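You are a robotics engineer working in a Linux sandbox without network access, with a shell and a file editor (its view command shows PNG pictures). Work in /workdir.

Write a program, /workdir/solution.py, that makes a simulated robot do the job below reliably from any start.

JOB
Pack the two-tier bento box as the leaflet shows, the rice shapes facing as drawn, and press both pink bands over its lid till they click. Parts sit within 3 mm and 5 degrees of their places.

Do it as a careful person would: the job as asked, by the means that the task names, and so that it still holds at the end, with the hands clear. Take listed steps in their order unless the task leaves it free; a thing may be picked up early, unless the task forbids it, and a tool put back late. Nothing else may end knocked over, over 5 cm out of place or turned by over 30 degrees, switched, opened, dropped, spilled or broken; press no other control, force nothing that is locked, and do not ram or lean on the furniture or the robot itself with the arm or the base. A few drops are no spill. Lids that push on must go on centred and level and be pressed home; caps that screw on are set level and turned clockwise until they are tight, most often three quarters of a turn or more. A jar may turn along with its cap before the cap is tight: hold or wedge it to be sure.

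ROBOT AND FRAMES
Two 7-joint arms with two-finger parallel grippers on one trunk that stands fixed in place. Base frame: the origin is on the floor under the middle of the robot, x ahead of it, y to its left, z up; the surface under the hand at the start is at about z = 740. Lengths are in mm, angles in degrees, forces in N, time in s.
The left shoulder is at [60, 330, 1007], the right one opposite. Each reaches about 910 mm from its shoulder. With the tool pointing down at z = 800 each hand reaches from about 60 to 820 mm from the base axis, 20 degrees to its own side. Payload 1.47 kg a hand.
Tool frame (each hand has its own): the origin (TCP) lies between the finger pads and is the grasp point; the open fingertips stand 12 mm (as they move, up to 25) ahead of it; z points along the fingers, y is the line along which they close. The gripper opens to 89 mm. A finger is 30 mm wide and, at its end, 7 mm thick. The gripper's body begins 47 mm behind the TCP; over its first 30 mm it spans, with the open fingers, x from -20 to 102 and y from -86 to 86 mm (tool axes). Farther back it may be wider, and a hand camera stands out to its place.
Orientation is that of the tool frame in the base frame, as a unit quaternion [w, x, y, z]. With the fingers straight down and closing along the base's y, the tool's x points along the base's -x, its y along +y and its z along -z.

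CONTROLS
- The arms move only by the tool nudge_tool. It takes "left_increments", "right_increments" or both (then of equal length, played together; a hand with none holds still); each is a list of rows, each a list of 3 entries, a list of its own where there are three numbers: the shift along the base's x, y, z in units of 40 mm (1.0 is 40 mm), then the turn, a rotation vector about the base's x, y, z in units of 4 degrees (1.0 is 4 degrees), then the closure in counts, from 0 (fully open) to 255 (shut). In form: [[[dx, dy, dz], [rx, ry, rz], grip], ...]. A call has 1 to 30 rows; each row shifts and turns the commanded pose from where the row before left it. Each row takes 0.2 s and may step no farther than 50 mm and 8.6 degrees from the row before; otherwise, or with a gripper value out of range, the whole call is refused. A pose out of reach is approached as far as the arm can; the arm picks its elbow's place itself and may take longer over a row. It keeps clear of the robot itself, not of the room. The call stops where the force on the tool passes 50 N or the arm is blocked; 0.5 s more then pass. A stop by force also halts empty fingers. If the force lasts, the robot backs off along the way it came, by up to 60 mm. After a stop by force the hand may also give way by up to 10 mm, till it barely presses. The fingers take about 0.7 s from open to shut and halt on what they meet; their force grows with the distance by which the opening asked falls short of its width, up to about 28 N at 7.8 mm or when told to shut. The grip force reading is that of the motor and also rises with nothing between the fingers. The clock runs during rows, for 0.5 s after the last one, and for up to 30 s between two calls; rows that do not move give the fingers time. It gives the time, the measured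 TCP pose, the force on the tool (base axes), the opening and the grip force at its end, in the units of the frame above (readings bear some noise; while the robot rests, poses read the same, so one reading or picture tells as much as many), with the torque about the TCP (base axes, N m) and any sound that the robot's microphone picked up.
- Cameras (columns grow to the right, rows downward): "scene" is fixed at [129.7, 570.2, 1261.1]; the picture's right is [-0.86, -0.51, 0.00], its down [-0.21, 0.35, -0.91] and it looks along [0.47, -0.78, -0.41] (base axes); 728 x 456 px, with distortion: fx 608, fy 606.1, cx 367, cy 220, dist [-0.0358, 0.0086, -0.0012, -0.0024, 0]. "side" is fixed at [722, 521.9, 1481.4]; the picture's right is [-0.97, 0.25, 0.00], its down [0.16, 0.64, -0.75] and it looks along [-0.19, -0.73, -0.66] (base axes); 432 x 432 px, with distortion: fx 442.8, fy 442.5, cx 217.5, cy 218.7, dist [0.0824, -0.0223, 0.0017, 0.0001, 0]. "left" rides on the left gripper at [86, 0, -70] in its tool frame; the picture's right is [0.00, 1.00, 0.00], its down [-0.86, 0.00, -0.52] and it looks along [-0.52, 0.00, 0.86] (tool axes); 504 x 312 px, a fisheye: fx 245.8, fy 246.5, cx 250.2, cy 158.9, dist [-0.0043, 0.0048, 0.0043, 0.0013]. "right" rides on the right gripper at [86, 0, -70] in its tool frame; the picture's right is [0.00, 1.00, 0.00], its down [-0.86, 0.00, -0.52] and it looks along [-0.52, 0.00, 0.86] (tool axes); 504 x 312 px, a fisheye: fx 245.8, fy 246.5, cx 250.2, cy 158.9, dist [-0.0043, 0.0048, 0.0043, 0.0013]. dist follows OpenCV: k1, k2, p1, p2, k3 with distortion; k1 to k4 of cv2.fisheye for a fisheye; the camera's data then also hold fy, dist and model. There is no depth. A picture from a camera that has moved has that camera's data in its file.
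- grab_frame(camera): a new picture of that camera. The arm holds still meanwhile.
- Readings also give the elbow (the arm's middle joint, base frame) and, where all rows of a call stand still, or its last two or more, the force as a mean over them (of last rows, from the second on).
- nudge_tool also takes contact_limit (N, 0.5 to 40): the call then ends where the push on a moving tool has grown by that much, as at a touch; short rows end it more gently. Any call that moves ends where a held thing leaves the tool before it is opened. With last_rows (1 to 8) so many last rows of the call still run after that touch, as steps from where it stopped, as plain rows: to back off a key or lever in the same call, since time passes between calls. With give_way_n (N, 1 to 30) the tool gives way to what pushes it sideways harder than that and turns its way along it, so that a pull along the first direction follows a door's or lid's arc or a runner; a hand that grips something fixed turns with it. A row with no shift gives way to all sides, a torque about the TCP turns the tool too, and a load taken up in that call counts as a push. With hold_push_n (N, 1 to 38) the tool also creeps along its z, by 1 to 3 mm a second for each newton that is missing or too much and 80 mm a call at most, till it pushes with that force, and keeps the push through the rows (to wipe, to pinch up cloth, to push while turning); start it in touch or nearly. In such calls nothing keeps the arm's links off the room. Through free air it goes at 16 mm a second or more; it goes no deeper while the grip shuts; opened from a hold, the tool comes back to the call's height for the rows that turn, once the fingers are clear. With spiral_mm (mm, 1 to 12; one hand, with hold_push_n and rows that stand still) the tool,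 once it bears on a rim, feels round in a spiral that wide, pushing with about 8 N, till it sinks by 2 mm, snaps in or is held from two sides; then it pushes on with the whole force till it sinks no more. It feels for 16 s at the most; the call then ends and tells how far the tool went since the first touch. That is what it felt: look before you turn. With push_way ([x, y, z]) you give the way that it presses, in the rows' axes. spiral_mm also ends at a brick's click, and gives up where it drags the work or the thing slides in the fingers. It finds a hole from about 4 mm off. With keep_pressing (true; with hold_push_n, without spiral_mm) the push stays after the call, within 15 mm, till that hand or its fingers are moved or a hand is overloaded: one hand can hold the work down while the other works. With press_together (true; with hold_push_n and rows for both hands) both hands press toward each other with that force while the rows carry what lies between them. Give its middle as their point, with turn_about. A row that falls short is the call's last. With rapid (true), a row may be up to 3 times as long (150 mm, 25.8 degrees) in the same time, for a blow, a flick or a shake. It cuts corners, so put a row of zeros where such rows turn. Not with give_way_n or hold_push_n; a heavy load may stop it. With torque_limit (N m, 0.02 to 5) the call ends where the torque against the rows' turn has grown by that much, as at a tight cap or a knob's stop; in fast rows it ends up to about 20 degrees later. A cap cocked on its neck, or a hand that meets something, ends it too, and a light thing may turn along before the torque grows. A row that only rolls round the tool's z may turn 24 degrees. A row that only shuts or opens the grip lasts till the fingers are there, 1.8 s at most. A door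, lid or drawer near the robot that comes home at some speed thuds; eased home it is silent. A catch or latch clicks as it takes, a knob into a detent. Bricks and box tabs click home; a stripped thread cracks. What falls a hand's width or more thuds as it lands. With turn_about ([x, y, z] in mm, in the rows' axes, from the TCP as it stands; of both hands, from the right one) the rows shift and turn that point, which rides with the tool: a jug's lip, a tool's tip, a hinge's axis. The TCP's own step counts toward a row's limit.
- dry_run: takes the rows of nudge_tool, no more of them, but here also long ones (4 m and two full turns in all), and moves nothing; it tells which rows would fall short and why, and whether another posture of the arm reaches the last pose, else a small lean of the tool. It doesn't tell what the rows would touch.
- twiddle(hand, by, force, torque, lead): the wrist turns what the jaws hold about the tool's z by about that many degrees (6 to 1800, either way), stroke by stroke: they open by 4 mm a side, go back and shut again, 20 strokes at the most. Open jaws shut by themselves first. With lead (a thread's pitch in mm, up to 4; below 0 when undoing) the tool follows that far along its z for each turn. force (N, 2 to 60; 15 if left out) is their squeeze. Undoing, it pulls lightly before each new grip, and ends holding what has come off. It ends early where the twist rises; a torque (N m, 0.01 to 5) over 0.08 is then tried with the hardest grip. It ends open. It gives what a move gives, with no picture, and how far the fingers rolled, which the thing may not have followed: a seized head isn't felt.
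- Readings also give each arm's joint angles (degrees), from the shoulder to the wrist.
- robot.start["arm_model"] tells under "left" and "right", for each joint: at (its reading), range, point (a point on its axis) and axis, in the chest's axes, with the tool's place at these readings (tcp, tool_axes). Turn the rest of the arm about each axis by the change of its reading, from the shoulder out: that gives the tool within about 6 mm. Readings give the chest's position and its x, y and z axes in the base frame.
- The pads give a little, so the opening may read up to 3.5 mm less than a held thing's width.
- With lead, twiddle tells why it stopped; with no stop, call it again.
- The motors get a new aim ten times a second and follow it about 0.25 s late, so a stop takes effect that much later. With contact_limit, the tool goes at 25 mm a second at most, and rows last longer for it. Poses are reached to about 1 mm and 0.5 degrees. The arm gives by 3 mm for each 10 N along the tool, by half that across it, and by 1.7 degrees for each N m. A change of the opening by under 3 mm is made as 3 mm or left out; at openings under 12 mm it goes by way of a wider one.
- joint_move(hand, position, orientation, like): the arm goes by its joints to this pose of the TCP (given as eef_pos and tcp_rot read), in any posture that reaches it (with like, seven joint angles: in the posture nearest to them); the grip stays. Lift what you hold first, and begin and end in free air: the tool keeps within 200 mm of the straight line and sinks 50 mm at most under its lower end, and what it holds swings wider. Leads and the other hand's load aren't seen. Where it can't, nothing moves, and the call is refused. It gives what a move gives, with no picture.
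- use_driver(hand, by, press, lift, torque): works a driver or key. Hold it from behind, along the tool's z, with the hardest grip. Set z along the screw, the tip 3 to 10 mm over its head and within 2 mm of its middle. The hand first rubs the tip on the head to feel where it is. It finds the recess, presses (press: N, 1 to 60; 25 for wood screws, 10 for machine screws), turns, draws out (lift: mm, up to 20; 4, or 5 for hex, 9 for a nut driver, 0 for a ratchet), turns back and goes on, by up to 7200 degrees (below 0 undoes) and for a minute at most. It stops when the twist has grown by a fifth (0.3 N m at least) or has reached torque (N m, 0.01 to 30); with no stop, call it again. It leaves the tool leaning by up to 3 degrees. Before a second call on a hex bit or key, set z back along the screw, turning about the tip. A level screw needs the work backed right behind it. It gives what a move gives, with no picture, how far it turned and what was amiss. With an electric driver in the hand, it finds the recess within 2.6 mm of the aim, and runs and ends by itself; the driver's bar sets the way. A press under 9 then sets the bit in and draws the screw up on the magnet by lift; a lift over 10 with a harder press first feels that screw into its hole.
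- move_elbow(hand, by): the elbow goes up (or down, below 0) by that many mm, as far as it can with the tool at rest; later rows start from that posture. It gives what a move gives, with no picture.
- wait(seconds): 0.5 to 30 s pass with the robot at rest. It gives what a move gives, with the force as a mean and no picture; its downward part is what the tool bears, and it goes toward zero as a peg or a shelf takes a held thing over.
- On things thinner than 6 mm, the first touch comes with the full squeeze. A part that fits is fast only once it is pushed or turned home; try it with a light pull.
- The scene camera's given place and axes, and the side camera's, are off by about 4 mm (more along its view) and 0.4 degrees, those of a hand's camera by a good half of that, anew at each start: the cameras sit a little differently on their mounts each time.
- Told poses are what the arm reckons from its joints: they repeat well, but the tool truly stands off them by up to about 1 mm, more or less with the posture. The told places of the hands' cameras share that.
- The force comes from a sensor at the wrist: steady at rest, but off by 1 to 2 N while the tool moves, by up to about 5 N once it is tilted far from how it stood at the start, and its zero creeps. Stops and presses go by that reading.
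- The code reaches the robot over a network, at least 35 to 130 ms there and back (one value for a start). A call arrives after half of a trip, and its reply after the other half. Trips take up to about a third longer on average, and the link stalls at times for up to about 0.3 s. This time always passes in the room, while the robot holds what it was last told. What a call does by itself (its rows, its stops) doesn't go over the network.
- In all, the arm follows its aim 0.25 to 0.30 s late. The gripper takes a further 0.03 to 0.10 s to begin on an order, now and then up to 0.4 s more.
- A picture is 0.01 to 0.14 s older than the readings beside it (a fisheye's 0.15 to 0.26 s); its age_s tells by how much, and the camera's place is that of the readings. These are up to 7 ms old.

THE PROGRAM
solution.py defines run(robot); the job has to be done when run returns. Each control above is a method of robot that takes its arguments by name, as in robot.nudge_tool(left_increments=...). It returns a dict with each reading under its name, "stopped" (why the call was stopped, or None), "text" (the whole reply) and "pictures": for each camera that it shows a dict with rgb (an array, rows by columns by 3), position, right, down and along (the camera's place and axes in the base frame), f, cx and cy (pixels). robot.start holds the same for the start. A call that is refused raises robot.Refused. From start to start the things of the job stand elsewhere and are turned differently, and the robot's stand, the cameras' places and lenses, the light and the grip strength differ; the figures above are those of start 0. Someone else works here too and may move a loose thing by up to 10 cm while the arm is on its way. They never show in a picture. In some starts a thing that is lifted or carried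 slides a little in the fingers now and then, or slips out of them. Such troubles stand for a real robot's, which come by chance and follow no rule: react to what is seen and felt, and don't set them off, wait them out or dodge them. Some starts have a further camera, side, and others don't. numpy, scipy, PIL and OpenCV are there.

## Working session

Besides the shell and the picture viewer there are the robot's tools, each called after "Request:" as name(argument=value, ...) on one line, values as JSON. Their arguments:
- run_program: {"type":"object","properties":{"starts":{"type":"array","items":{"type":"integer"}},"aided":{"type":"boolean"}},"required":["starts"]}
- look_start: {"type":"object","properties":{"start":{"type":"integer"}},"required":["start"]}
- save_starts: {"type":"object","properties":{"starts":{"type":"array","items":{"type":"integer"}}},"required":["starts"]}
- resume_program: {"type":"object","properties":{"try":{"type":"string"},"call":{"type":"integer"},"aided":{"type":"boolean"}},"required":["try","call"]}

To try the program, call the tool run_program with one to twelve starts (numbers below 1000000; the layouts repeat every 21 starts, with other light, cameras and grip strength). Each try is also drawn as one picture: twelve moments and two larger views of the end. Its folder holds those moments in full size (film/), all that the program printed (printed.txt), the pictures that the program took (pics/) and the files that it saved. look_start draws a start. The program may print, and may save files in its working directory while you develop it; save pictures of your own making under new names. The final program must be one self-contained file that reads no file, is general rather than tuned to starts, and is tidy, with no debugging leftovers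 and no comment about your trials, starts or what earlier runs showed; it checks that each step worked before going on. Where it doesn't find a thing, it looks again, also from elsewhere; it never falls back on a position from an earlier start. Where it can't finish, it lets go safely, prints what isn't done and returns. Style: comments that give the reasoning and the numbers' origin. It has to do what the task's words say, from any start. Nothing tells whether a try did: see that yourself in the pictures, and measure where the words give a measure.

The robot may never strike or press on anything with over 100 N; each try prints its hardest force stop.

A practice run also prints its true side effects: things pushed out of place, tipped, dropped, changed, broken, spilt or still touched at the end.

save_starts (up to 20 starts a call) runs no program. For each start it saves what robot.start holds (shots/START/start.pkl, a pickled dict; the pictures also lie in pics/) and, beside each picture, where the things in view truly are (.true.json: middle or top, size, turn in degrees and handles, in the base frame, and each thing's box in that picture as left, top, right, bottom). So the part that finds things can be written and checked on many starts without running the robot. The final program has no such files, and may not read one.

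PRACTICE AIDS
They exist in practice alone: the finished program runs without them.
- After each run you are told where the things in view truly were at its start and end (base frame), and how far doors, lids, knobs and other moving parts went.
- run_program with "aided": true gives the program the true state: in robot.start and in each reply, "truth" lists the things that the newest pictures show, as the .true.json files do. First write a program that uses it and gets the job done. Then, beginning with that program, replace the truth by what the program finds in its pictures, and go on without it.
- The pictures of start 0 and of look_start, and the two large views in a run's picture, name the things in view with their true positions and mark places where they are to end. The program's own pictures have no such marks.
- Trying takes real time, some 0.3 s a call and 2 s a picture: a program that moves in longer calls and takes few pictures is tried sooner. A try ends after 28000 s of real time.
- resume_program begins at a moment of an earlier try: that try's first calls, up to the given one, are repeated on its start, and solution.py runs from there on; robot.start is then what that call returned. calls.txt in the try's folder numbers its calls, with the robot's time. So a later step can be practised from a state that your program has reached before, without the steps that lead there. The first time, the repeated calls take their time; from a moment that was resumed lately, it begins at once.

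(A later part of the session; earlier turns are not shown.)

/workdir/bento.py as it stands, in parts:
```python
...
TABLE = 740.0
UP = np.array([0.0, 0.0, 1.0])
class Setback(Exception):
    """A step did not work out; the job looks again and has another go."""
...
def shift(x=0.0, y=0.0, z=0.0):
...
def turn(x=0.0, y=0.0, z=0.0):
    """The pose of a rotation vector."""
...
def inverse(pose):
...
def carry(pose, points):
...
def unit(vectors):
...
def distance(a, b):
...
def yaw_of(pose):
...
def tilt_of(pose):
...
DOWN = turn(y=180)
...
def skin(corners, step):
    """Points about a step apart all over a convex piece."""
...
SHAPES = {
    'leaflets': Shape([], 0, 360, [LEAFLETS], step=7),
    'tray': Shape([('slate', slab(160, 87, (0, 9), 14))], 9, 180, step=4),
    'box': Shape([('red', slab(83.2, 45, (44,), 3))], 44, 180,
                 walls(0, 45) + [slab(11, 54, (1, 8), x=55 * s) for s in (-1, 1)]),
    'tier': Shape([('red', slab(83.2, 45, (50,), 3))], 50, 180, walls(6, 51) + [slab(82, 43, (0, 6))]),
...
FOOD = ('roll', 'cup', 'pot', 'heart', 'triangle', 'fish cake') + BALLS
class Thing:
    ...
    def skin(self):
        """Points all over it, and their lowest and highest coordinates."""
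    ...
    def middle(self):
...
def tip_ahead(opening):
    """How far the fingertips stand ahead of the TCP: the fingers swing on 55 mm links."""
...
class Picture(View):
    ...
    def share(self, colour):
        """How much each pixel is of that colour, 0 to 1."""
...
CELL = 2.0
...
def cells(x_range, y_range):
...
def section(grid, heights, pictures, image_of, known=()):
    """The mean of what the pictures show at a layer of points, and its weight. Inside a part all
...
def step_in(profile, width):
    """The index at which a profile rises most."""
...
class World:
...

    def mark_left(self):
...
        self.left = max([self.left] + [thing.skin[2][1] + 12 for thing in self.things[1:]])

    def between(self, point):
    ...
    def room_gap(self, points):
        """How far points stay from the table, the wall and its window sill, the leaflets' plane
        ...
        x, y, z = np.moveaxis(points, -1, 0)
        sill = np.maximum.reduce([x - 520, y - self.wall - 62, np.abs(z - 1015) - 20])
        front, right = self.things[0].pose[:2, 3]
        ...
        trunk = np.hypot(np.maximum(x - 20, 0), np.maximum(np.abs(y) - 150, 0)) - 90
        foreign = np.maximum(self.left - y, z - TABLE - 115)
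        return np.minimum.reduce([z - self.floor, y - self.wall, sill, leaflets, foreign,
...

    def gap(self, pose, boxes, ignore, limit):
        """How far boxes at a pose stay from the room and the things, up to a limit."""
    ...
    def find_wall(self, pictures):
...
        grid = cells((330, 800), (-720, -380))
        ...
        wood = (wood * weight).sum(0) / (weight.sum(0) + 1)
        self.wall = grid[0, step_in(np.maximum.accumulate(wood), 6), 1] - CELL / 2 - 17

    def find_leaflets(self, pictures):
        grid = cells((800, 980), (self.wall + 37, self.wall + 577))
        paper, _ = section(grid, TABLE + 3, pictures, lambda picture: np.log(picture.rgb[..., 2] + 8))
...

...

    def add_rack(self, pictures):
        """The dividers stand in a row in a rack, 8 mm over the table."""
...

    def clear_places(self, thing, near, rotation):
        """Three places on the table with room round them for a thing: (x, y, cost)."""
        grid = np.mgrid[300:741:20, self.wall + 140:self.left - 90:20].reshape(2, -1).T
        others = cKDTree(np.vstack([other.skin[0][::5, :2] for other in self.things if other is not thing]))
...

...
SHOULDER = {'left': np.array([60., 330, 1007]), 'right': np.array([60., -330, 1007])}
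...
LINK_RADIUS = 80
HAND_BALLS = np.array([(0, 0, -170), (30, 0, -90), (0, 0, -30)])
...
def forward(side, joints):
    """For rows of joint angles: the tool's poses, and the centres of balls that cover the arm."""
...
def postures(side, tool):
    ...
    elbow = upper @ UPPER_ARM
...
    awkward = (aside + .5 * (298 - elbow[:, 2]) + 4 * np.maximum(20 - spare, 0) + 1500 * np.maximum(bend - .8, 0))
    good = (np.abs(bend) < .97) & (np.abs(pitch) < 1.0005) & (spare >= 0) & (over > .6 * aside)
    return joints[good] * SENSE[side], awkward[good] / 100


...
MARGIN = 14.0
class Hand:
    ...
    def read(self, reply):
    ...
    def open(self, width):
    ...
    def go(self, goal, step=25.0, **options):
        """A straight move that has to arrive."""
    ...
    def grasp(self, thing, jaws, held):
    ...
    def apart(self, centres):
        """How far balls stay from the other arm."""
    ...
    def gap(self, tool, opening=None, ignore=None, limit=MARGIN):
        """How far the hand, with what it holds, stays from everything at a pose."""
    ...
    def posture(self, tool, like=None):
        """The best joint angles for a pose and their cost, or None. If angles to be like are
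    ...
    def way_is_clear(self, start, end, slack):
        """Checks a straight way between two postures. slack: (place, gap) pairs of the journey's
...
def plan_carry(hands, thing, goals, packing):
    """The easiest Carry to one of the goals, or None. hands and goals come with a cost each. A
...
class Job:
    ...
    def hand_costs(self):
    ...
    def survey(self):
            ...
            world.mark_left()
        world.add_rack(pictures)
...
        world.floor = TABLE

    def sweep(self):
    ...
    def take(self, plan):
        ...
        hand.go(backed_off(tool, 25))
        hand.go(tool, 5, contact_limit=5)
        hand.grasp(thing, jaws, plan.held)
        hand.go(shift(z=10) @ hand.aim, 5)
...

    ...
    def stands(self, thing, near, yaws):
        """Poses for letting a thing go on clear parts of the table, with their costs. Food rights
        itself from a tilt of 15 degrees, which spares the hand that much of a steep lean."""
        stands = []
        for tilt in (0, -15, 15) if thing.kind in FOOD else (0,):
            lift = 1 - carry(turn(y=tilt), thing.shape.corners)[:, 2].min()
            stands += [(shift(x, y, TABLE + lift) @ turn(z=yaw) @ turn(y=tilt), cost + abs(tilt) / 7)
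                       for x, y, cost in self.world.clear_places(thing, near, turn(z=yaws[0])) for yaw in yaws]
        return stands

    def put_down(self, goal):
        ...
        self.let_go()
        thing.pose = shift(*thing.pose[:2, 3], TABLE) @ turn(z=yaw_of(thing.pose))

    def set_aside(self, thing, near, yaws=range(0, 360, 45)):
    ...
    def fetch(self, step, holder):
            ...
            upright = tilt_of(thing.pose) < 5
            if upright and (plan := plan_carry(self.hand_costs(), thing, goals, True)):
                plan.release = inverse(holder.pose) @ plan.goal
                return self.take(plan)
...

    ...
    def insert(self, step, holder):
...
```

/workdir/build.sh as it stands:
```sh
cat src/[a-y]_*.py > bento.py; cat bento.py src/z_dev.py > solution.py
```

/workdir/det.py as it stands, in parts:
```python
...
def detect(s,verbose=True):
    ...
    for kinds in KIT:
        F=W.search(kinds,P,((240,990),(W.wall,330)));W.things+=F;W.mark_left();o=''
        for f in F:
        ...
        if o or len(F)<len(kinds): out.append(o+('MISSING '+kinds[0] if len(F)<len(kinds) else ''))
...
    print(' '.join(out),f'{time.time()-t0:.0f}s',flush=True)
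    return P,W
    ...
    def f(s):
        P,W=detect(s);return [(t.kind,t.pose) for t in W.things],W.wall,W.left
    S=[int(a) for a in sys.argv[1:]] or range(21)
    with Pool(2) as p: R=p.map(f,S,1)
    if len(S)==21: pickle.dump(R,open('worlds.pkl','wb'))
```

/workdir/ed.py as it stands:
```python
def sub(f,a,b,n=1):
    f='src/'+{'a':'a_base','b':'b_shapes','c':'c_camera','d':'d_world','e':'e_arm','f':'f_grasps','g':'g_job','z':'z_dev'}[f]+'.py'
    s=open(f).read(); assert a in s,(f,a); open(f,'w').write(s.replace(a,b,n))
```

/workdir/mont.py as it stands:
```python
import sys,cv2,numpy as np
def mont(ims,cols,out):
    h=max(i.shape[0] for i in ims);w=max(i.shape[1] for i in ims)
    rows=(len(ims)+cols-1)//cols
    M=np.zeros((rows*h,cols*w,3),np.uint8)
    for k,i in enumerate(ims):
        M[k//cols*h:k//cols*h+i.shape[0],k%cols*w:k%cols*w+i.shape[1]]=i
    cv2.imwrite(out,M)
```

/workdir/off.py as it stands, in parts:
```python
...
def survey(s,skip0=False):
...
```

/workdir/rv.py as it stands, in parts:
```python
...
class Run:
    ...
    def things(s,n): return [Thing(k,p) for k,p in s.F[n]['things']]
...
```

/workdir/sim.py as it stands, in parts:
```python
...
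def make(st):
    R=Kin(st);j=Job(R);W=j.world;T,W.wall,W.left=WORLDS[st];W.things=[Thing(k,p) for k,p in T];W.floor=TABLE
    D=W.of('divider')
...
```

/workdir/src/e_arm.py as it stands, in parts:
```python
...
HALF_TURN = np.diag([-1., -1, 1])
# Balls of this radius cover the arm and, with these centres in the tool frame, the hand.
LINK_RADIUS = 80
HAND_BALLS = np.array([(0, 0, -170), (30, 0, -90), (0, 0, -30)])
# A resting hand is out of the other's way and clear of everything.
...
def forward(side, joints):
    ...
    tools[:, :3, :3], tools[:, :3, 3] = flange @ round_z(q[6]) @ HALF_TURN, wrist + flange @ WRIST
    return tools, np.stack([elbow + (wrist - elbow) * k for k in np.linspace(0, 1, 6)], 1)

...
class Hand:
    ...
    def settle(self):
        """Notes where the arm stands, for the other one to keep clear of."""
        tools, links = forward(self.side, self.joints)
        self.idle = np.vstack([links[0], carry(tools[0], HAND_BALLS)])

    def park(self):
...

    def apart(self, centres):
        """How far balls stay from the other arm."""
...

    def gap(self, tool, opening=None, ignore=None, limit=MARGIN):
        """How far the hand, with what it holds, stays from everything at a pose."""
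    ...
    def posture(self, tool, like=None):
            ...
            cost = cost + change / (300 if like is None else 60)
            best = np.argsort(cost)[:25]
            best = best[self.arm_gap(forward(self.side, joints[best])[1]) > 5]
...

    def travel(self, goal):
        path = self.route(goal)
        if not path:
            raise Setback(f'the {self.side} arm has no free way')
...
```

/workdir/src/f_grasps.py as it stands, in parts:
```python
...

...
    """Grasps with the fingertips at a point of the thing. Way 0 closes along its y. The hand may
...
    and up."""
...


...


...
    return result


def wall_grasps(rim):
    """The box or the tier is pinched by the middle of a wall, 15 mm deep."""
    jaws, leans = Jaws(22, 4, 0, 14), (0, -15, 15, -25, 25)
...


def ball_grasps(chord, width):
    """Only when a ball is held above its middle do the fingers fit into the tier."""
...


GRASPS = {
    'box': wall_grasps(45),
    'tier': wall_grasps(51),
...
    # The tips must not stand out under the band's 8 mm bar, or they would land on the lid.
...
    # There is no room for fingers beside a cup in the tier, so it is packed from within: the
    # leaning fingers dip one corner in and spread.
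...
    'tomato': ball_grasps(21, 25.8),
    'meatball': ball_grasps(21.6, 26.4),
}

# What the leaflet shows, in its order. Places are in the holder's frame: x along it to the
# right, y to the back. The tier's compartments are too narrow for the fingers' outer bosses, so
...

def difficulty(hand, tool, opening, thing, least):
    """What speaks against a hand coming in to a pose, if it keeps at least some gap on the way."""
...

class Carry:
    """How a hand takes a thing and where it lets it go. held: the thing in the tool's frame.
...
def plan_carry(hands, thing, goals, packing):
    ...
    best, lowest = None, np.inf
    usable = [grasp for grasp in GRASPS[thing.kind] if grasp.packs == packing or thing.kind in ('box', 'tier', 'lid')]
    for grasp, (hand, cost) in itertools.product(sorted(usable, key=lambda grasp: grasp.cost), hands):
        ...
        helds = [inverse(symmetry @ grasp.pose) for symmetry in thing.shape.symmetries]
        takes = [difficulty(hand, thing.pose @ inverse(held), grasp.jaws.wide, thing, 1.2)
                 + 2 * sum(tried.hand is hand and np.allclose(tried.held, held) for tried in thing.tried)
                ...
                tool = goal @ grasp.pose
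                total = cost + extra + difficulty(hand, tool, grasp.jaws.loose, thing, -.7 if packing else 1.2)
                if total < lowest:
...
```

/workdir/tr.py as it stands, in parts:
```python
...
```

```bash
cd /workdir
python - <<'E'
from ed import sub
sub('d','''        """The wall on the right is where the wood ends."""''','''        """The wall on the right stands 17 mm behind the edge of the wood."""''')
sub('d',"step_in(np.maximum.accumulate(wood), 6), 1] - CELL / 2","step_in(np.maximum.accumulate(wood), 6), 1] - CELL / 2 - 17")
sub('d',"y - self.wall - 45,","y - self.wall - 62,")
sub('d',"(self.wall + 20, self.wall + 560)","(self.wall + 37, self.wall + 577)")
sub('d',"self.wall + 130:self.left - 60:20","self.wall + 140:self.left - 90:20")
sub('d','''    def mark_left(self):
        """Left of the kit stand other people's things, up to about 110 mm high."""
        self.left = max([self.left] + [thing.skin[2][1] + 12 for thing in self.things[1:]])
''','''    def mark_left(self):
        """Wherever parts of the kit stand, the hands have to go."""
        self.left = max([self.left] + [thing.skin[2][1] + 12 for thing in self.things[1:]])
''')
sub('d','''    def add_rack(self''','''    def find_left(self, pictures):
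        """Left of the kit stand other people's things, gaily coloured and up to 110 mm high."""
        grid = cells((450, 830), (self.left, self.left + 200))
        gay, weight = section(grid, TABLE + 8, pictures, lambda picture: np.maximum.reduce(
            [picture.share(colour) for colour in ('green', 'yellow', 'pink', 'blue')]), self.things)
        self.left = grid[0, (ndimage.uniform_filter(gay * weight, 5) > .5).any(0).argmax(), 1]

    def add_rack(self''')
sub('g','''        world.add_rack(pictures)
        world.floor = TABLE
        world.mark_left()
''','''        world.add_rack(pictures)
        world.find_left(pictures)
        world.floor = TABLE
''')
sub('e',"    aside = np.abs((elbow * unit(np.cross(reach, UP))).sum(1))\n","""    level = unit(np.cross(reach, UP))
    aside, over = np.abs((elbow * level).sum(1)), (elbow * unit(np.cross(level, reach))).sum(1)
""")
sub('e',"(spare >= 0) & (elbow[:, 2] > 60)","(spare >= 0) & (over > .6 * aside)")
s=open('src/f_grasps.py').read()
i=s.index("def grasps(");k=s.index("def wall_grasps")
s=s[:i]+'''def grasps(tip, ways, jaws, leans, packs=True, eases=((0, 0),), cost=0.0):
    """Grasps with the fingertips at a point of the thing. Way 0 closes along its y. The hand may
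    lean about the closing line, a lean over 0 raising the camera. An ease moves the tips aside
    and up."""
    return [Grasp(shift(*tip) @ turn(z=way) @ shift(z=up) @ turn(y=lean) @ DOWN @ shift(aside, 0, -tip_ahead(jaws.width)),
                  jaws, cost + (lean / 30) ** 2 + abs(aside) / 7 + up / 4, packs)
            for way in ways for lean in leans for aside, up in eases]


def fetching(tip, ways, jaws, ups=(0, 4, 8), cost=0.0):
    """Grasps for getting a thing out of a tight or far place, onto the open table."""
    return grasps(tip, ways, jaws, (0, -15, 15, -24, 24, -33, 33, -45, 45, 57), False,
                  list(itertools.product((0, -6, 6), ups)), cost)


def rice_grasps(kind):
    """A rice shape is packed with the pads at its front and back. Its sides are nowhere so
    slanted that the pads would slip, so it can be fetched any way round."""
    shape, result = SHAPES[kind], []
    for way in range(0, shape.repeat, 15):
        points = carry(turn(z=-way), shape.corners)
        low, high = points[:, 1].min(), points[:, 1].max()
        # Along the pads, the contacts are where the two outermost parts face each other.
        ends = [points[np.abs(points[:, 1] - end) < .3, 0].mean() for end in (low, high)]
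        tip = carry(turn(z=way), np.array([np.mean(ends), (low + high) / 2, 10]))
        jaws = Jaws(*high - low + np.array([13, 0, -2.2, 6.4]))
        result += fetching(tip, (way,), jaws, cost=abs(ends[0] - ends[1]) / 15)
        if way == 0:
            result += grasps(tip, (0, 180), jaws, (0, -15, 15))
    return result


'''+s[k:]
i=s.index("def wall_grasps");k=s.index("# What the leaflet shows")
s=s[:i]+'''def wall_grasps(rim):
    """The box or the tier is pinched by the middle of a wall, 15 mm deep."""
    jaws, leans = Jaws(22, 4, 0, 14), (0, -15, 15, -25, 25)
    return (grasps((0, 46, rim - 15), (0, 180), jaws, leans)
            + grasps((85, 0, rim - 15), (90, 270), jaws, leans, cost=.5))


def ball_grasps(chord, width):
    """Only when a ball is held above its middle do the fingers fit into the tier."""
    return (grasps((0, 0, 16.5), (0,), Jaws(38, width - 2, chord, 25.3), (0,))
            + fetching((0, 0, 8), (0,), Jaws(38, width, width - 2.5, 34), (0, 2)))


GRASPS = {
    'box': wall_grasps(45),
    'tier': wall_grasps(51),
    'lid': grasps((0, 0, 25), (90,), Jaws(66, 48, 0, 58), (0, -15, 15, -25, 25, -35, 35))
    + grasps((0, 0, 25), (0,), Jaws(32, 14, 0, 24), (0, -15, 15, -25, 25)),
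    # The tips must not stand out under the band's 8 mm bar, or they would land on the lid.
    'band': grasps((0, 0, 95), (90,), Jaws(40, 22, 0, 28), (0,))
    + fetching((0, 0, 90), (90,), Jaws(40, 22, 0, 32), (0,)),
    'divider': grasps((0, 0, 22), (90,), Jaws(20, 4, 0, 12), (0, -15, 15, -25, 25), eases=((0, 0), (0, 3))),
    'heart': rice_grasps('heart'),
    'triangle': rice_grasps('triangle'),
    # There is no room for fingers beside a cup in the tier, so it is packed from within: the
    # leaning fingers dip one corner in and spread.
    'cup': grasps((0, 0, 14), (0,), Jaws(14, 21.5, 24, 14), (40,), eases=((15, 0),), cost=-3)
    + fetching((0, 0, 11), (0,), Jaws(52, 40.4, 39, 47), (0, 3)),
    'roll': grasps((0, 0, 19.5), (0,), Jaws(47, 35.3, 33, 37.5), (0,))
    + fetching((0, 0, 11), (0,), Jaws(47, 35.3, 33, 42)),
    'pot': grasps((0, 0, 21), (0,), Jaws(42, 29.4, 27.5, 32), (0,))
    + fetching((0, 0, 16), (0,), Jaws(42, 29.4, 27.5, 36), (0, 4)),
    'fish cake': grasps((0, 0, 13), (0,), Jaws(46, 33.8, 31, 36), (0,))
    + fetching((0, 0, 8), (0,), Jaws(46, 33.8, 31, 41), (0, 3, 6)),
    'tomato': ball_grasps(21, 25.8),
    'meatball': ball_grasps(21.6, 26.4),
}

'''+s[k:]
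s=s.replace("LEANS = (0, -15, 15, -24, 24, -33, 33, -45, 45, 57)\n","")
s=s.replace("if (grasp.packs if packing else grasp.jaws.wide > grasp.jaws.grip)]","if grasp.packs == packing or thing.kind in ('box', 'tier', 'lid')]")
open('src/f_grasps.py','w').write(s)
s=open('det.py').read()
s=s.replace("W.things+=F;o=''","W.things+=F;W.mark_left();o=''").replace("    print(' '.join(out)","    W.add_rack(P);k=W.left;W.find_left(P);out.append(f'left {k:.0f}->{W.left:.0f} ({W.left-W.wall:.0f})')\n    print(' '.join(out)").replace("for t in W.things],W.wall","for t in W.things],W.wall,W.left")
open('det.py','w').write(s)
s=open('sim.py').read()
s=s.replace("T,W.wall=WORLDS[st]","T,W.wall,W.left=WORLDS[st]")
open('sim.py','w').write(s)
E
sh build.sh; OMP_NUM_THREADS=1 timeout 570 python det.py 2>&1 | cut -c1-260
```

```text
== 1 wall -500.0 leaf [ 860. -339.] meatball(0.08/0.13 @[ 246. -347.]) left 205->243 (743) 21s
== 0 wall -600.0 leaf [ 860. -437.] left 127->145 (745) 23s
== 3 wall -500.0 leaf [ 864. -327.] meatball(0.08/0.14 @[ 246. -351.]) left 217->243 (743) 20s
== 2 wall -600.0 leaf [ 862. -437.] pot[0.24 t82] left 130->144 (744) 23s
== 4 wall -500.0 leaf [ 868. -317.] left 214->244 (744) 19s
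== 5 wall -500.0 leaf [ 876. -293.] left 212->244 (744) 20s
== 7 wall -500.0 leaf [ 868. -323.] left 217->243 (743) 19s
== 6 wall -500.0 leaf [ 862. -337.] !!meatball[0.14 t0/0 e12 @[ 896. -391.] y-0/-175.0] left 209->243 (743) 22s
== 8 wall -500.0 leaf [ 866. -323.] left 172->244 (744) 20s
== 9 wall -498.0 leaf [ 866. -317.] pot[0.30 t82] meatball(0.07/0.11 @[ 399. -110.]) left 185->243 (741) 21s
== 10 wall -500.0 leaf [ 860. -337.] left 237->245 (745) 25s
== 11 wall -548.0 leaf [ 862. -387.] meatball low 0.06 left 189->195 (743) 26s
== 13 wall -498.0 leaf [ 862. -355.] left 234->244 (742) 20s
== 12 wall -500.0 leaf [ 864. -335.] meatball(0.07/0.07 @[ 248. -347.])meatball low 0.07 left 233->245 (745) 22s
== 15 wall -548.0 leaf [ 866. -403.] !!meatball[0.19 t0/76 e10 @[ 859. -497.] y-0/61.0] left 166->194 (742) 22s
== 14 wall -598.0 leaf [ 864. -443.] left 112->144 (742) 23s
== 17 wall -500.0 leaf [ 860. -337.] meatball low 0.09 left 236->242 (742) 19s
== 16 wall -498.0 leaf [ 864. -259.] left 197->245 (743) 20s
== 18 wall -498.0 leaf [ 862. -337.] left 231->245 (743) 19s
== 19 wall -498.0 leaf [ 870. -335.] left 197->243 (741) 21s
== 20 wall -498.0 leaf [ 860. -337.] left 225->243 (741) 18s
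```

```bash
cd /workdir && OMP_NUM_THREADS=1 timeout 575 python diag.py 2>&1 | cut -c1-200
```

```text
1 cup [the right arm has no free way:['fetch', 'take']] [ 494. -385.  788.] [  5.  45.  -2.  88. -19.  94. 160.]
2 meatball [the right arm has no free way:['set_aside', 'put_down']] [ 829. -348.  828.] [ -3.  57.  -1.  60.  21.  44. -46.]
3 roll [the right arm has no free way:['set_aside', 'take']] [ 817. -379.  819.] [  0.  49.  -4.  82. -82.  19. 102.]
5 cup [the right arm has no free way:['fetch', 'take']] [ 485. -386.  788.] [  6.  43.  -3.  91. -18.  92. 160.]
8 cup [the right arm has no free way:['set_aside', 'put_down']] [ 442. -451.  831.] [  1.  19.   2. 122. 141. -40. 108.]
10 cup [the left arm has no free way:['use', 'park']] [ 515. -212.  842.] [  51.   51.    1.   63.  -10.   60. -123.]
9 cup [no camera gets there:['locate', 'picture_of']] [ 394. -140.  842.] [ 52.  24.   1. 110.   9.  39. 136.]
11 FAIL False    tomato at [ 591. -536.  752.] yaw0 up[ -0.   0. 100.] wall gap -1 left 195
     free 2: gap2.0 ik100 right lean24 
     reach 10: gap0.8 ik111 right lean57 wall0.8 room0.8
15 FAIL True    divider at [650. 143. 764.] yaw101 up[  0.   0. 100.] wall gap 681 left 194
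15 FAIL False    divider at [650. 143. 764.] yaw101 up[  0.   0. 100.] wall gap 681 left 194
18 FAIL False    roll at [ 925. -378.  753.] yaw0 up[  0.  -0. 100.] wall gap 103 left 245
     free 102: gap5.3 ik100 right lean45 
     reach 8: gap0.1 ik111 right lean45 room0.1 leaflets0.1 tray0.1 box0.1 tier0.1 lid0.1 band0.1 divider0.1 roll0.1 pot0.1 heart0.1 triangle0.1 fish cake0.1 cup0.1 tomato0.1 meatball0.1 rack0.1
19 roll [the right arm has no free way:['set_aside', 'put_down']] [ 677. -457.  831.] [  9.  44. -18.  80. -13.  62. -74.]
20 heart [the left arm has no free way:['set_aside', 'put_down']] [530. -39. 828.] [ 34.  31.   1. 100.  20.  46.  93.]
```

```bash
cd /workdir && cat > rdiag.py <<'E'
from sim import *
import sim
o=Hand.route
def reason(h,a,b,slack):
    tools,links=forward(h.side,np.linspace(a,b,25));hands=np.array([carry(t,HAND_BALLS) for t in tools])
    g=[h.gap(t) for t in tools];need=[min([MARGIN]+[gp-1.5+.15*np.linalg.norm(t[:2,3]-pl) for pl,gp in slack]) for t in tools];k=np.argmin(np.array(g)-need)
    return f"room{(h.world.room_gap(links)-LINK_RADIUS).min():.0f} other{h.apart(links).min():.0f}/{h.apart(hands).min()-20:.0f} hand{g[k]:.1f}/{need[k]:.1f}@{k}"
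class Stop(Exception): pass
def r(h,goal):
    p=o(h,goal)
    if not p and any(f.name=='travel' for f in traceback.extract_stack()):
        last=h.posture(goal);out=f"{sim.CUR} {h.side} load {h.load and h.load.kind} from {h.tool[:3,3]} {h.joints} to {goal[:3,3]} {last and last[0]} gaps {h.gap(h.tool):.1f} {h.gap(goal):.1f}"
        if last:
          sl=[(t[:2,3],h.gap(t)) for t in(h.tool,goal)]
          for tool,like in ((h.tool,h.joints),(goal,last[0])):
            aloft=np.array([450, SHOULDER[h.side][1] * .4, 1020])
            for way in ((0, 0, 60), (-30, 30, 150), (0, 90, 70), aloft - tool[:3, 3]):
                f=h.posture(shift(*way)@tool,like)
                if f and h.way_is_clear(like,f[0],sl): out+=f'\n    ok {f[0]}'
                else: out+=f"\n    {f and f[0]} {f and reason(h,like,f[0],sl)}"
            out+='\n    --'
        print(out,flush=True);raise Stop()
    return p
Hand.route=r
for s in map(int,sys.argv[1:]):
    sim.CUR=s
    try: one(s)
    except Stop: pass
E
OMP_NUM_THREADS=1 timeout 575 python rdiag.py 1 2 3 8 10 19 20 2>&1 | cut -c1-200
```

```text
1 right load None from [ 494. -385.  788.] [  5.  45.  -2.  88. -19.  94. 160.] to [ 421. -422.  838.] [-34.  -0.  39. 146. -53.  53. 135.] gaps 14.0 7.8
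    ok [  5.  39.  -1.  88. -20. 100. 159.]
    ok [  9.  27.  -1.  91. -18. 109. 159.]
    ok [ 13.  41.   0.  82. -14. 105. 165.]
    ok [ 45.  43. -31.  56.   9. 134. 165.]
    --
    [-23. -10.  29. 145. -43.  57. 123.] room45 other467/520 hand-19.3/6.4@23
    [ 11. -23.   3. 141. -39.  76. 119.] room45 other472/489 hand-16.8/6.5@8
    [-22.  -8.  42. 139. -35.  67. 129.] room45 other433/432 hand5.4/11.3@10
    [ 18.  14.  29.  97. -33. 102. 140.] room45 other253/244 hand4.4/8.2@1
    --
2 right load meatball from [ 829. -348.  828.] [ -3.  57.  -1.  60.  21.  44. -46.] to [ 380. -270.  804.] [   5.   -7.   -5.  156.   41.   38. -124.] gaps 14.0 13.8
    ok [ -4.  53.  -0.  57.  18.  51. -44.]
    ok [ -2.  41.  -0.  64.  16.  55. -39.]
    ok [  3.  52.   0.  58.  14.  49. -34.]
    ok [ 28. -25.  -1. 141.   2.  40.  -4.]
    --
    [  -2.  -17.   -1.  155.   33.   48. -115.] room102 other485/486 hand12.1/12.7@6
    [  -0.  -35.    1.  153.   27.   65. -102.] room102 other471/450 hand12.5/13.5@3
    [  14.  -17.    0.  154.   36.   43. -102.] room94 other485/396 hand11.6/14.0@3
    [ 13. -14.   3. 126.  27.  63. -86.] room102 other458/360 hand2.7/14.0@8
    --
3 right load None from [ 817. -379.  819.] [  0.  49.  -4.  82. -82.  19. 102.] to [ 891. -425.  831.] None gaps 14.0 8.9
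8 right load cup from [ 442. -451.  831.] [  1.  19.   2. 122. 141. -40. 108.] to [ 347. -227.  807.] [  9.  -3.  -0. 150.  25.  51.  34.] gaps 9.9 14.0
    [ -4.  13.   5. 118. 146. -48.  99.] room32 other515/592 hand-18.8/8.5@19
    [ -6.   2.  10. 117. 152. -60.  93.] room38 other501/559 hand-19.2/11.1@14
    [ 10.  14.   5. 116. 148. -54. 110.] room38 other466/503 hand8.2/12.2@7
    [ 15.  -2.  24. 111. -22.  81. -62.] room38 other307/266 hand1.5/14.0@2
    --
    ok [  6. -12.   1. 147.  22.  62.  39.]
    ok [ 12. -25.  -0. 143.  20.  77.  50.]
    [ 15.  -9.   7. 143.  27.  59.  50.] room55 other439/362 hand-3.7/14.0@19
    ok [ 77.   1. -62. 108.  22.  84.  56.]
    --
10 left load None from [ 515. -212.  842.] [  51.   51.    1.   63.  -10.   60. -123.] to [ 320.  380. 1000.] [-10. -43.  -1. 148.  -0.  76.  80.] gaps 14.0 14.0
    [  52.   49.    1.   58.   -9.   68. -124.] room32 other5/-3 hand14.0/12.6@12
    [  52.   35.    2.   65.   -9.   73. -124.] room32 other5/-30 hand14.0/14.0@9
    [  48.   31.   -1.   86.   -8.   57. -129.] room32 other6/9 hand9.7/14.0@10
    [  29.  -15.    0.  126.   -5.   60. -148.] room32 other6/9 hand14.0/14.0@1
    --
    ok [-10. -42.  -0. 137.  -0.  85.  80.]
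    ok [-20. -42.   0. 122.   0. 100.  70.]
    ok [-29. -36.   0. 132.   0.  84.  62.]
    ok [ 28.  -8.  -1. 117.  -0.  71. 117.]
    --
19 right load roll from [ 677. -457.  831.] [  9.  44. -18.  80. -13.  62. -74.] to [ 363. -101.  807.] [ 32.   6.  -6. 140.  33.  47.  46.] gaps 11.3 13.0
    ok [ -1.  39.  -4.  76. -23.  71. -70.]
    ok [  0.  29.  -1.  78. -23.  81. -70.]
    ok [  8.  39.  -5.  74. -20.  76. -64.]
    ok [ 33.   7.   3.  99. -15.  93. -38.]
    --
    [ 21.  -2.   5. 138.  28.  56.  53.] room90 other399/331 hand11.3/11.8@8
    [ 33. -13.  -3. 134.  25.  67.  64.] room77 other385/283 hand7.8/13.0@4
    [ 47.   4. -11. 129.  31.  55.  62.] room90 other331/242 hand-1.3/14.0@6
    [ 77.   1. -62. 108.  22.  84.  56.] room90 other399/329 hand3.0/13.2@2
    --
20 left load heart from [530. -39. 828.] [ 34.  31.   1. 100.  20.  46.  93.] to [ 360. -240.  804.] [ 56.  37.   6.  98.   8.  33. 144.] gaps 14.0 14.0
    ok [33. 26.  1. 98. 17. 54. 96.]
    ok [ 33.  13.  -1. 101.  16.  63.  98.]
    ok [ 26.  17.  -1. 108.  19.  54.  87.]
    ok [ 25.  -9.  -5. 119.  15.  70.  87.]
    --
    None None
    [ 62.  17.  -1. 102.  10.  49. 146.] room39 other-1/-86 hand14.0/14.0@9
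    ok [ 56.  17.  -0. 116.  15.  36. 135.]
    ok [ 17. -12.   3. 123.  16.  65. 104.]
    --
```

```bash
cd /workdir && cat > t.py <<'E'
from off import *
import pickle
WORLDS=pickle.load(open('worlds.pkl','rb'))
ims=[]
for s in (16,5,4,13,18,9,15,3):
    P=survey(s);T,wall,_=WORLDS[s];x,y=T[0][1][:2,3]
    g=np.stack(np.meshgrid(np.arange(1040,800,-1.2),np.arange(wall+400,wall+40,-1.2),indexing='ij'),-1)
    z=TABLE+np.maximum(g[...,0]-x,0)*1.73
    im=np.dstack([section(g,z,P,lambda p:np.ascontiguousarray(p.rgb[...,c]))[0] for c in(2,1,0)]);im=np.clip(im,0,255).astype(np.uint8).copy()
    cv2.circle(im,(int((wall+400-y)/1.2),int((1040-x)/1.2)),3,(0,0,255),-1)
    cv2.putText(im,f'{s} {y-wall:.0f}',(2,195),0,.5,(0,255,255));ims.append(im)
mont(ims,4,'v/a.png')
E
OMP_NUM_THREADS=1 python t.py
```

```text
(no output)
```

View /workdir/v/a.png

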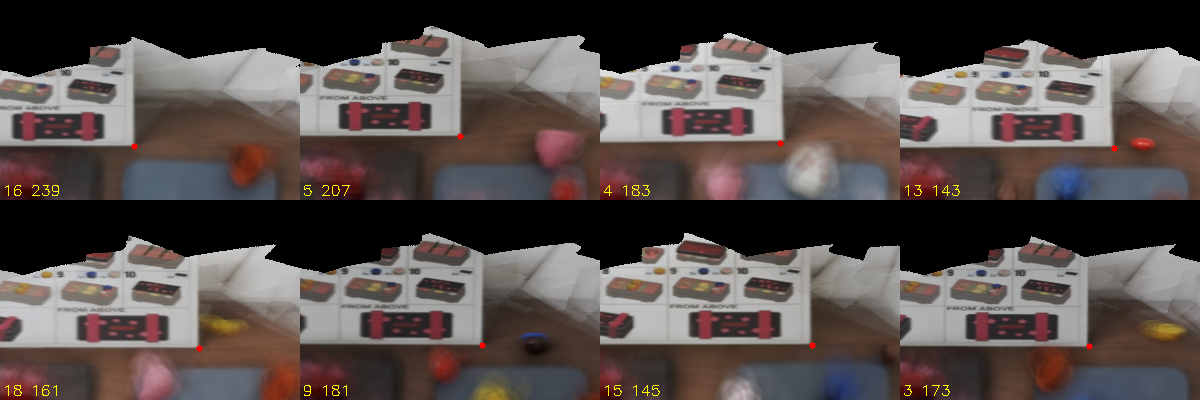

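```bash
cd /workdir && python - <<'E'
from ed import sub
sub('d',"foreign = np.maximum(self.left - y, z - TABLE - 115)","""# The nearest of the other people's things have a low foot, and their handle in its middle.
        foreign = np.maximum(self.left + 14 * (z > TABLE + 30) - y, z - TABLE - 115)""")
sub('e','''# Balls of this radius cover the arm and, with these centres in the tool frame, the hand.
LINK_RADIUS = 80
''','''# Balls of these radii cover the forearm and, with these centres in the tool frame, the hand.
RADII = np.array([80, 80, 80, 72, 66, 66, 70, 85, 70])
''')
sub('e','''    return tools, np.stack([elbow + (wrist - elbow) * k for k in np.linspace(0, 1, 6)], 1)''',
'''    balls = [elbow + (wrist - elbow) * k for k in np.linspace(0, 1, 6)]
    return tools, np.stack(balls + [tools[:, :3] @ (*centre, 1) for centre in HAND_BALLS], 1)''')
sub('e','''        tools, links = forward(self.side, self.joints)
        self.idle = np.vstack([links[0], carry(tools[0], HAND_BALLS)])
''','''        self.idle = forward(self.side, self.joints)[1][0]
''')
s=open('src/e_arm.py').read()
i=s.index("    def apart(");k=s.index("    def gap(self, tool")
s=s[:i]+'''    def arm_gap(self, balls):
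        """For each row of balls, how far the forearm stays from the room, and all from the other arm."""
        apart = np.linalg.norm(balls[:, :, None] - self.other.idle, axis=-1) - RADII - RADII[:, None] - 10
        return np.minimum((self.world.room_gap(balls) - RADII)[:, :6].min(1), apart.min((1, 2)))

'''+s[k:]
i=s.index("            best = np.argsort(cost)[:25]");k=s.index("    def travel(")
s=s[:i]+'''            gaps = self.arm_gap(forward(self.side, joints)[1])
            cost = np.where(gaps > 5, cost + np.maximum(30 - gaps, 0) / 30, np.inf)
            if cost.min() < np.inf:
                return joints[cost.argmin()], cost.min()
        return None

    def way_is_clear(self, start, end, margin, slack):
        """Checks a straight way between two postures. slack: (place, gap) pairs of the journey's
        ends, which may lie closer to things than the margin."""
        rough = forward(self.side, np.linspace(start, end, 9))[0]
        swept = np.abs(np.diff(rough[:, :3] @ (110, 80, 0, 1), axis=0)).sum() + np.abs(end - start).max()
        tools, balls = forward(self.side, np.linspace(start, end, int(swept / 16) + 3))
        # An arm that starts too near to something may leave, but not come nearer.
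        gaps = self.arm_gap(balls)
        if gaps.min() < min(gaps[0] - 3, 0):
            return False
        for tool in tools:
            need = min([margin] + [gap - 1.5 + .15 * np.linalg.norm(tool[:2, 3] - place) for place, gap in slack])
            if self.gap(tool) < need - .01:
                return False
        return True

    def route(self, goal, margin=MARGIN):
        """Postures that lead to a pose, or None. joint_move heeds no obstacle, so each leg is checked
        here; legs are only checked once they are part of the shortest way that is left."""
        last = self.posture(goal)
        if last is None:
            return None
        nodes = [self.joints, last[0]]
        for tool, like in ((self.tool, self.joints), (goal, last[0])):
            # Ways out: up, back, off the wall, and to the open air where the wrist can turn over.
            level, aloft = turn(z=yaw_of(tool @ DOWN)) @ DOWN, np.array([450, SHOULDER[self.side][1] * .4, 1020])
            ways = (0, 0, 60), -90 * tool[:3, 2], (-30, 30, 150), (0, 90, 70), aloft - tool[:3, 3]
            vias = [shift(*way) @ tool for way in ways]
            vias += [shift(*tool[:2, 3] * .85, 1000) @ level, shift(*aloft) @ level]
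            nodes += [found[0] for found in (self.posture(via, like) for via in vias) if found]
        nodes = np.array(nodes)
        slack = [(tool[:2, 3], self.gap(tool)) for tool in (self.tool, goal)]
        cost = (np.abs(nodes[:, None] - nodes) * (1, 1, 1, 1, .6, .6, .4)).max(2) + 15
        clear = set()
        while True:
            before = dijkstra(cost, indices=0, return_predecessors=True)[1]
            if before[1] < 0:
                return None
            path = [1]
            while path[0]:
                path.insert(0, before[path[0]])
            for leg in zip(path, path[1:]):
                if leg not in clear and not self.way_is_clear(*nodes[list(leg)], margin, slack):
                    cost[leg] = np.inf
                    break
                clear.add(leg)
            else:
                return list(nodes[path])

'''+s[k:]
s=s.replace("        path = self.route(goal)\n        if not path:","        path = self.route(goal) or self.route(goal, MARGIN / 3)\n        if not path:")
open('src/e_arm.py','w').write(s)
s=open('src/f_grasps.py').read()
i=s.index("def difficulty(");k=s.index("class Carry:")
s=s[:i]+'''def difficulty(hand, tool, opening, thing, tight):
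    """What speaks against a hand coming in to a pose. The boxes round the hand are a little
    generous, so a gap of just under nothing may do, but under the tight one it costs much."""
    # A hand leaning by over 63 degrees has its wrist down among the parts.
    if tool[2, 2] > -.45:
        return np.inf
    gap = 8.0
    for by in (0, 12, 30, HOVER):
        gap = min(gap, hand.gap(backed_off(tool, by), opening, thing, gap))
        if gap < -.7:
            return np.inf
    ways_out = backed_off(tool, HOVER + 60), backed_off(tool, HOVER) @ shift(z=-90)
    hemmed = all(hand.gap(way, opening, thing, 8) < 8 for way in ways_out)
    low = hand.posture(tool)
    high = low and hand.posture(backed_off(tool, HOVER), low[0])
    cost = (8 - gap) / 4 + 3 * max(tight - gap, 0) + 3 * hemmed + tilt_of(tool @ DOWN) / 40
    return low[1] + cost if high else np.inf


'''+s[k:]
s=s.replace("grasp.jaws.wide, thing, 1.2)","grasp.jaws.wide, thing, 2)").replace("-.7 if packing else 1.2)","0 if packing else 2)")
s=s.replace("Jaws(20, 4, 0, 12)","Jaws(17, 4, 0, 12)")
open('src/f_grasps.py','w').write(s)
sub('g','''        hand.go(tool, 5, contact_limit=5)
''','''        # In a tight place the fingers may brush something on the last millimetres.
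        hand.move(tool, 5, contact_limit=5)
        if distance(hand.tool, tool) > 2.5:
            raise Setback(f'something is in the way at the {thing.kind}')
''')
s=open('rdiag.py').read()
s=s.replace("""room{(h.world.room_gap(links)-LINK_RADIUS).min():.0f} other{h.apart(links).min():.0f}/{h.apart(hands).min()-20:.0f}""","arm{h.arm_gap(links).min():.0f}").replace("def r(h,goal):\n    p=o(h,goal)","def r(h,goal,m=MARGIN):\n    p=o(h,goal,m)").replace("if not p and","if not p and m<MARGIN and").replace("h.way_is_clear(like,f[0],sl)","h.way_is_clear(like,f[0],m,sl)").replace("(0, 0, 60),","(0, 0, 60),-90*tool[:3,2],")
open('rdiag.py','w').write(s)
E
sh build.sh; OMP_NUM_THREADS=1 timeout 575 python sim.py 2>&1 | cut -c1-330
```

```text
0 830s real25 box [340. -40.] *BOXR0/0 ROOM *BANDR0/0 ROOM *BANDR0/0 *MEATR15/15 *FISHR45/45 *POTR24/24 []
1 778s real36 box [320. -40.] *BOXR0/0 *HEARR15/15 *ROLLR22/30 *FISHR19/24 []
3 800s real22 box [340. -40.] *BOXR0/0 *HEARR25/45 *TOMAR15/15 *ROLLR15/15 *ROLLR33/33 []
2 804s real37 box [340. -40.] *BOXR0/0 *TRIAR24/24 *MEATR33/33 *FISHR22/0 *POTR29/42 []
4 753s real19 box [340. -40.] *BOXR0/0 *HEARR18/15 *POTR24/24 []
5 822s real25 box [320. -60.] *BOXR0/0 *HEARR26/45 *TOMAR15/15 *ROLLR15/15 *ROLLR17/30 []
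7 754s real17 box [320. -40.] *BOXR0/0 *HEARR19/0 *HEARR18/33 *TOMAR15/15 *POTR15/15 []
6 796s real31 box [340. -40.] *BOXR0/0 *HEARR0/0 *MEATR33/33 *TOMAR15/15 *FISHR15/15 []
8 851s real23 box [300. -40.] *BOXR0/0 *HEARR10/15 *HEARR15/15 *CUPR7/15 *TOMAR15/15 *POTR15/15 []
9 680s real26 box [300.  22.] *BOXR0/0 *HEARR15/15 *TOMAR15/15 *ROLLR15/15 ROOM [no hand can take the pot:['persist', 'pack']] ROOM [no hand can take the pot:['persist', 'pack']] ROOM [no hand can take the pot:['persist', 'pack']] ROOM [no hand can take the pot:['persist', 'pack']] ROOM [no hand can take the pot:['persist', 'pac
10 455s real10 box [340. -20.] *BOXR0/0 [the right arm has no free way:['fetch', 'take']] FAIL []
11 826s real21 box [320. -48.] *BOXR0/0 *TOMAR24/24 *ROLLR15/15 *ROLLR24/24 *FISHR14/33 *POTR24/24 []
12 774s real19 box [340. -40.] *BOXR0/0 *CUPR14/33 *ROLLR27/33 *POTR24/24 []
14 833s real22 box [340. -38.] *BOXR0/0 *HEARR12/15 *CUPR13/15 *MEATR24/24 *TOMAR33/33 *POTR15/15 []
13 763s real28 box [340. -38.] *BOXR0/0 *MEATR33/33 *TOMAR33/33 *POTR15/15 []
16 748s real19 box [340. -18.] *BOXR0/0 *HEARR11/15 *HEARR15/15 *MEATR15/15 []
15 870s real31 box [300. -48.] *BOXR0/0 *HEARR7/15 *HEARR18/33 *MEATR33/33 *TOMAR15/15 *FISHR15/15 *POTR15/15 ["jump31:['take'][ -77.  -21.   83.  143. -149.  -44.  -33.][  80.   10.  -67.  142. -164.  -35.  -15.]"]
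17 816s real27 box [340. -20.] *BOXR0/0 *HEARR33/33 *TOMAR15/15 *ROLLR24/24 *FISHR16/33 []
18 780s real23 box [340. -38.] *BOXR0/0 *TOMAR15/15 *ROLLR45/30 [the right arm has no free way:['fetch', 'take']] []
19 766s real19 box [300. 102.] *BOXR0/0 *CUPR9/0 *MEATR24/24 *ROLLR15/15 []
20 801s real20 box [340. -38.] *BOXR0/0 *HEARR0/0 *HEARR13/33 *FISHR18/0 *POTR33/33 []
```

```bash
cd /workdir && (OMP_NUM_THREADS=1 python diag.py 9 2>&1 | cut -c1-200 & OMP_NUM_THREADS=1 python rdiag.py 10 18 2>&1 | cut -c1-170; wait)
```

```text
10 right load None from [ 544. -409.  847.] [  1.  32.  -3.  94. -14.  81. -27.] to [ 529. -417.  845.] [-24.  39.  22.  84. 164. -59. 136.] gaps 14.0 9.0
    ok [  0.  28.  -2.  90. -14.  89. -29.]
    ok [ -1.  36.   2.  74. -15.  97. -27.]
    ok [ -0.  18.   2.  88. -15. 100. -27.]
    ok [  8.  28.  -1.  87. -11.  93. -21.]
    ok [ 24.  19.   4.  83.  -2. 108.  -2.]
    --
    [-26.  36.  26.  80. 164. -67. 136.] arm12 hand-18.7/7.6@19
    [-27.  35.  28.  77. 164. -72. 136.] arm12 hand-19.3/7.5@24
    [-32.  28.  37.  81. 163. -77. 141.] arm12 hand-17.3/9.0@7
    [-16.  34.  26.  82. 165. -68. 147.] arm12 hand2.1/12.6@9
    [ 28.  -8.  -1. 117.  -0.  71. -18.] arm12 hand-4.4/14.0@3
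    --
18 right load None from [ 558. -413.  846.] [ -2.  35.  -1.  89. -15.  83. -27.] to [ 541. -423.  841.] [-23.  42.  20.  80. 165. -61. 135.] gaps 14.0 8.9
    ok [ -2.  31.   0.  85. -15.  90. -29.]
    ok [  0.  39.   0.  68. -15.  99. -29.]
    ok [  2.  22.  -1.  84. -14. 101. -29.]
    ok [  5.  31.   2.  82. -12.  95. -21.]
    ok [ 24.  19.   4.  83.  -2. 108.  -2.]
    --
    [-24.  39.  23.  76. 164. -69. 135.] arm7 hand-15.6/7.5@19
    [-25.  38.  25.  72. 164. -73. 135.] arm7 hand-15.6/7.7@13
    [-29.  30.  33.  77. 164. -78. 140.] arm7 hand-19.3/11.0@15
    [-18.  38.  30.  78. 161. -69. 148.] arm7 hand2.1/13.8@11
    [ 28.  -8.  -1. 117.  -0.  71. -18.] arm7 hand-8.1/14.0@3
    --
9 FAIL False    pot at [ 866. -378.  754.] yaw86 up[99. -7. 14.] wall gap 104 left 243
     free 2: gap3.6 ik000 left lean25 
```

```bash
cd /workdir && python - <<'E'
from ed import sub
sub('f','''def rice_grasps(kind):''','''def round_grasps(kind, level, jaws, ups):
    """Fetching grasps for a round part: as it stands, with the tips at a level, and as it lies,
    with the tips 6 mm under its axis."""
    side, = SHAPES[kind].sides
    lying = fetching(carry(side, (level + 4) * UP) - 6 * UP, (90, 270), jaws, (0, 2), cost=1)
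    return fetching(level * UP, (0,), jaws, ups) + [grasp._replace(pose=inverse(side) @ grasp.pose) for grasp in lying]


def rice_grasps(kind):''')
sub('f',"fetching((0, 0, 11), (0,), Jaws(52, 40.4, 39, 47), (0, 3))","round_grasps('cup', 11, Jaws(52, 40.4, 39, 47), (0, 3))")
sub('f',"fetching((0, 0, 11), (0,), Jaws(47, 35.3, 33, 42))","round_grasps('roll', 11, Jaws(47, 35.3, 33, 42), (0, 4, 8))")
sub('f',"fetching((0, 0, 16), (0,), Jaws(42, 29.4, 27.5, 36), (0, 4))","round_grasps('pot', 16, Jaws(42, 29.4, 27.5, 36), (0, 4))")
sub('f',"fetching((0, 0, 8), (0,), Jaws(46, 33.8, 31, 41), (0, 3, 6))","round_grasps('fish cake', 8, Jaws(46, 33.8, 31, 41), (0, 3, 6))")
sub('f','''    ways_out = backed_off(tool, HOVER + 60), backed_off(tool, HOVER) @ shift(z=-90)
    hemmed = all(hand.gap(way, opening, thing, 8) < 8 for way in ways_out)
''','''    hemmed = all(any(hand.gap(shift(*by * way) @ backed_off(tool, HOVER), opening, thing, 8) < 8 for by in (35, 70))
                 for way in (UP, -tool[:3, 2]))
''')
sub('g','''        itself from a tilt of 15 degrees, which spares the hand that much of a steep lean."""
        stands = []
        for tilt in (0, -15, 15) if thing.kind in FOOD else (0,):
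            lift = 1 - carry(turn(y=tilt), thing.shape.corners)[:, 2].min()
            stands += [(shift(x, y, TABLE + lift) @ turn(z=yaw) @ turn(y=tilt), cost + abs(tilt) / 7)
                       for x, y, cost in self.world.clear_places(thing, near, turn(z=yaws[0])) for yaw in yaws]
        return stands
''','''        itself from a tilt of 15 degrees, which spares the hand that much of a steep lean. What
        lies out of reach for standing it up may first be laid down nearer."""
        tilts = [(np.eye(4), 0)]
        if thing.kind in FOOD:
            tilts += [(turn(*15 * np.array(axis)), 2) for axis in ((0, 1), (0, -1), (1, 0), (-1, 0))]
        if tilt_of(thing.pose) > 50:
            tilts += [(side, 12) for side in thing.shape.sides]
        places = self.world.clear_places(thing, near, turn(z=yaws[0]))
        return [(shift(x, y, TABLE + 1 - carry(tilt, thing.shape.corners)[:, 2].min()) @ turn(z=yaw) @ tilt, cost + more)
                for tilt, more in tilts for x, y, cost in places for yaw in yaws]
''')
sub('g','''        thing.pose = shift(*thing.pose[:2, 3], TABLE) @ turn(z=yaw_of(thing.pose))
''','''        if tilt_of(thing.pose) < 50:
            thing.pose = shift(*thing.pose[:2, 3], TABLE) @ turn(z=yaw_of(thing.pose))
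''')
sub('g','''            if upright and (plan := plan_carry(self.hand_costs(), thing, goals, True)):
''','''            direct = upright and (thing.kind not in FOOD or len(thing.tried) < 2)
            if direct and (plan := plan_carry(self.hand_costs(), thing, goals, True)):
''')
E
sh build.sh; OMP_NUM_THREADS=1 timeout 575 python sim.py 9 10 18 2 2>&1 | cut -c1-330
```

```text
10 791s real24 box [340. -20.] *BOXR0/0 [the right arm has no free way:['fetch', 'take']] *MEATR15/15 *ROLLR15/15 []
18 780s real26 box [340. -38.] *BOXR0/0 *TOMAR15/15 *ROLLR45/30 [the right arm has no free way:['fetch', 'take']] []
9 837s real52 box [300.  22.] *BOXR0/0 *HEARR15/15 *TOMAR15/15 *ROLLR15/15 *POTR33/33 *POTR24/43 []
2 804s real48 box [340. -40.] *BOXR0/0 *TRIAR24/24 *MEATR33/33 *FISHR22/0 *POTR29/42 []
```

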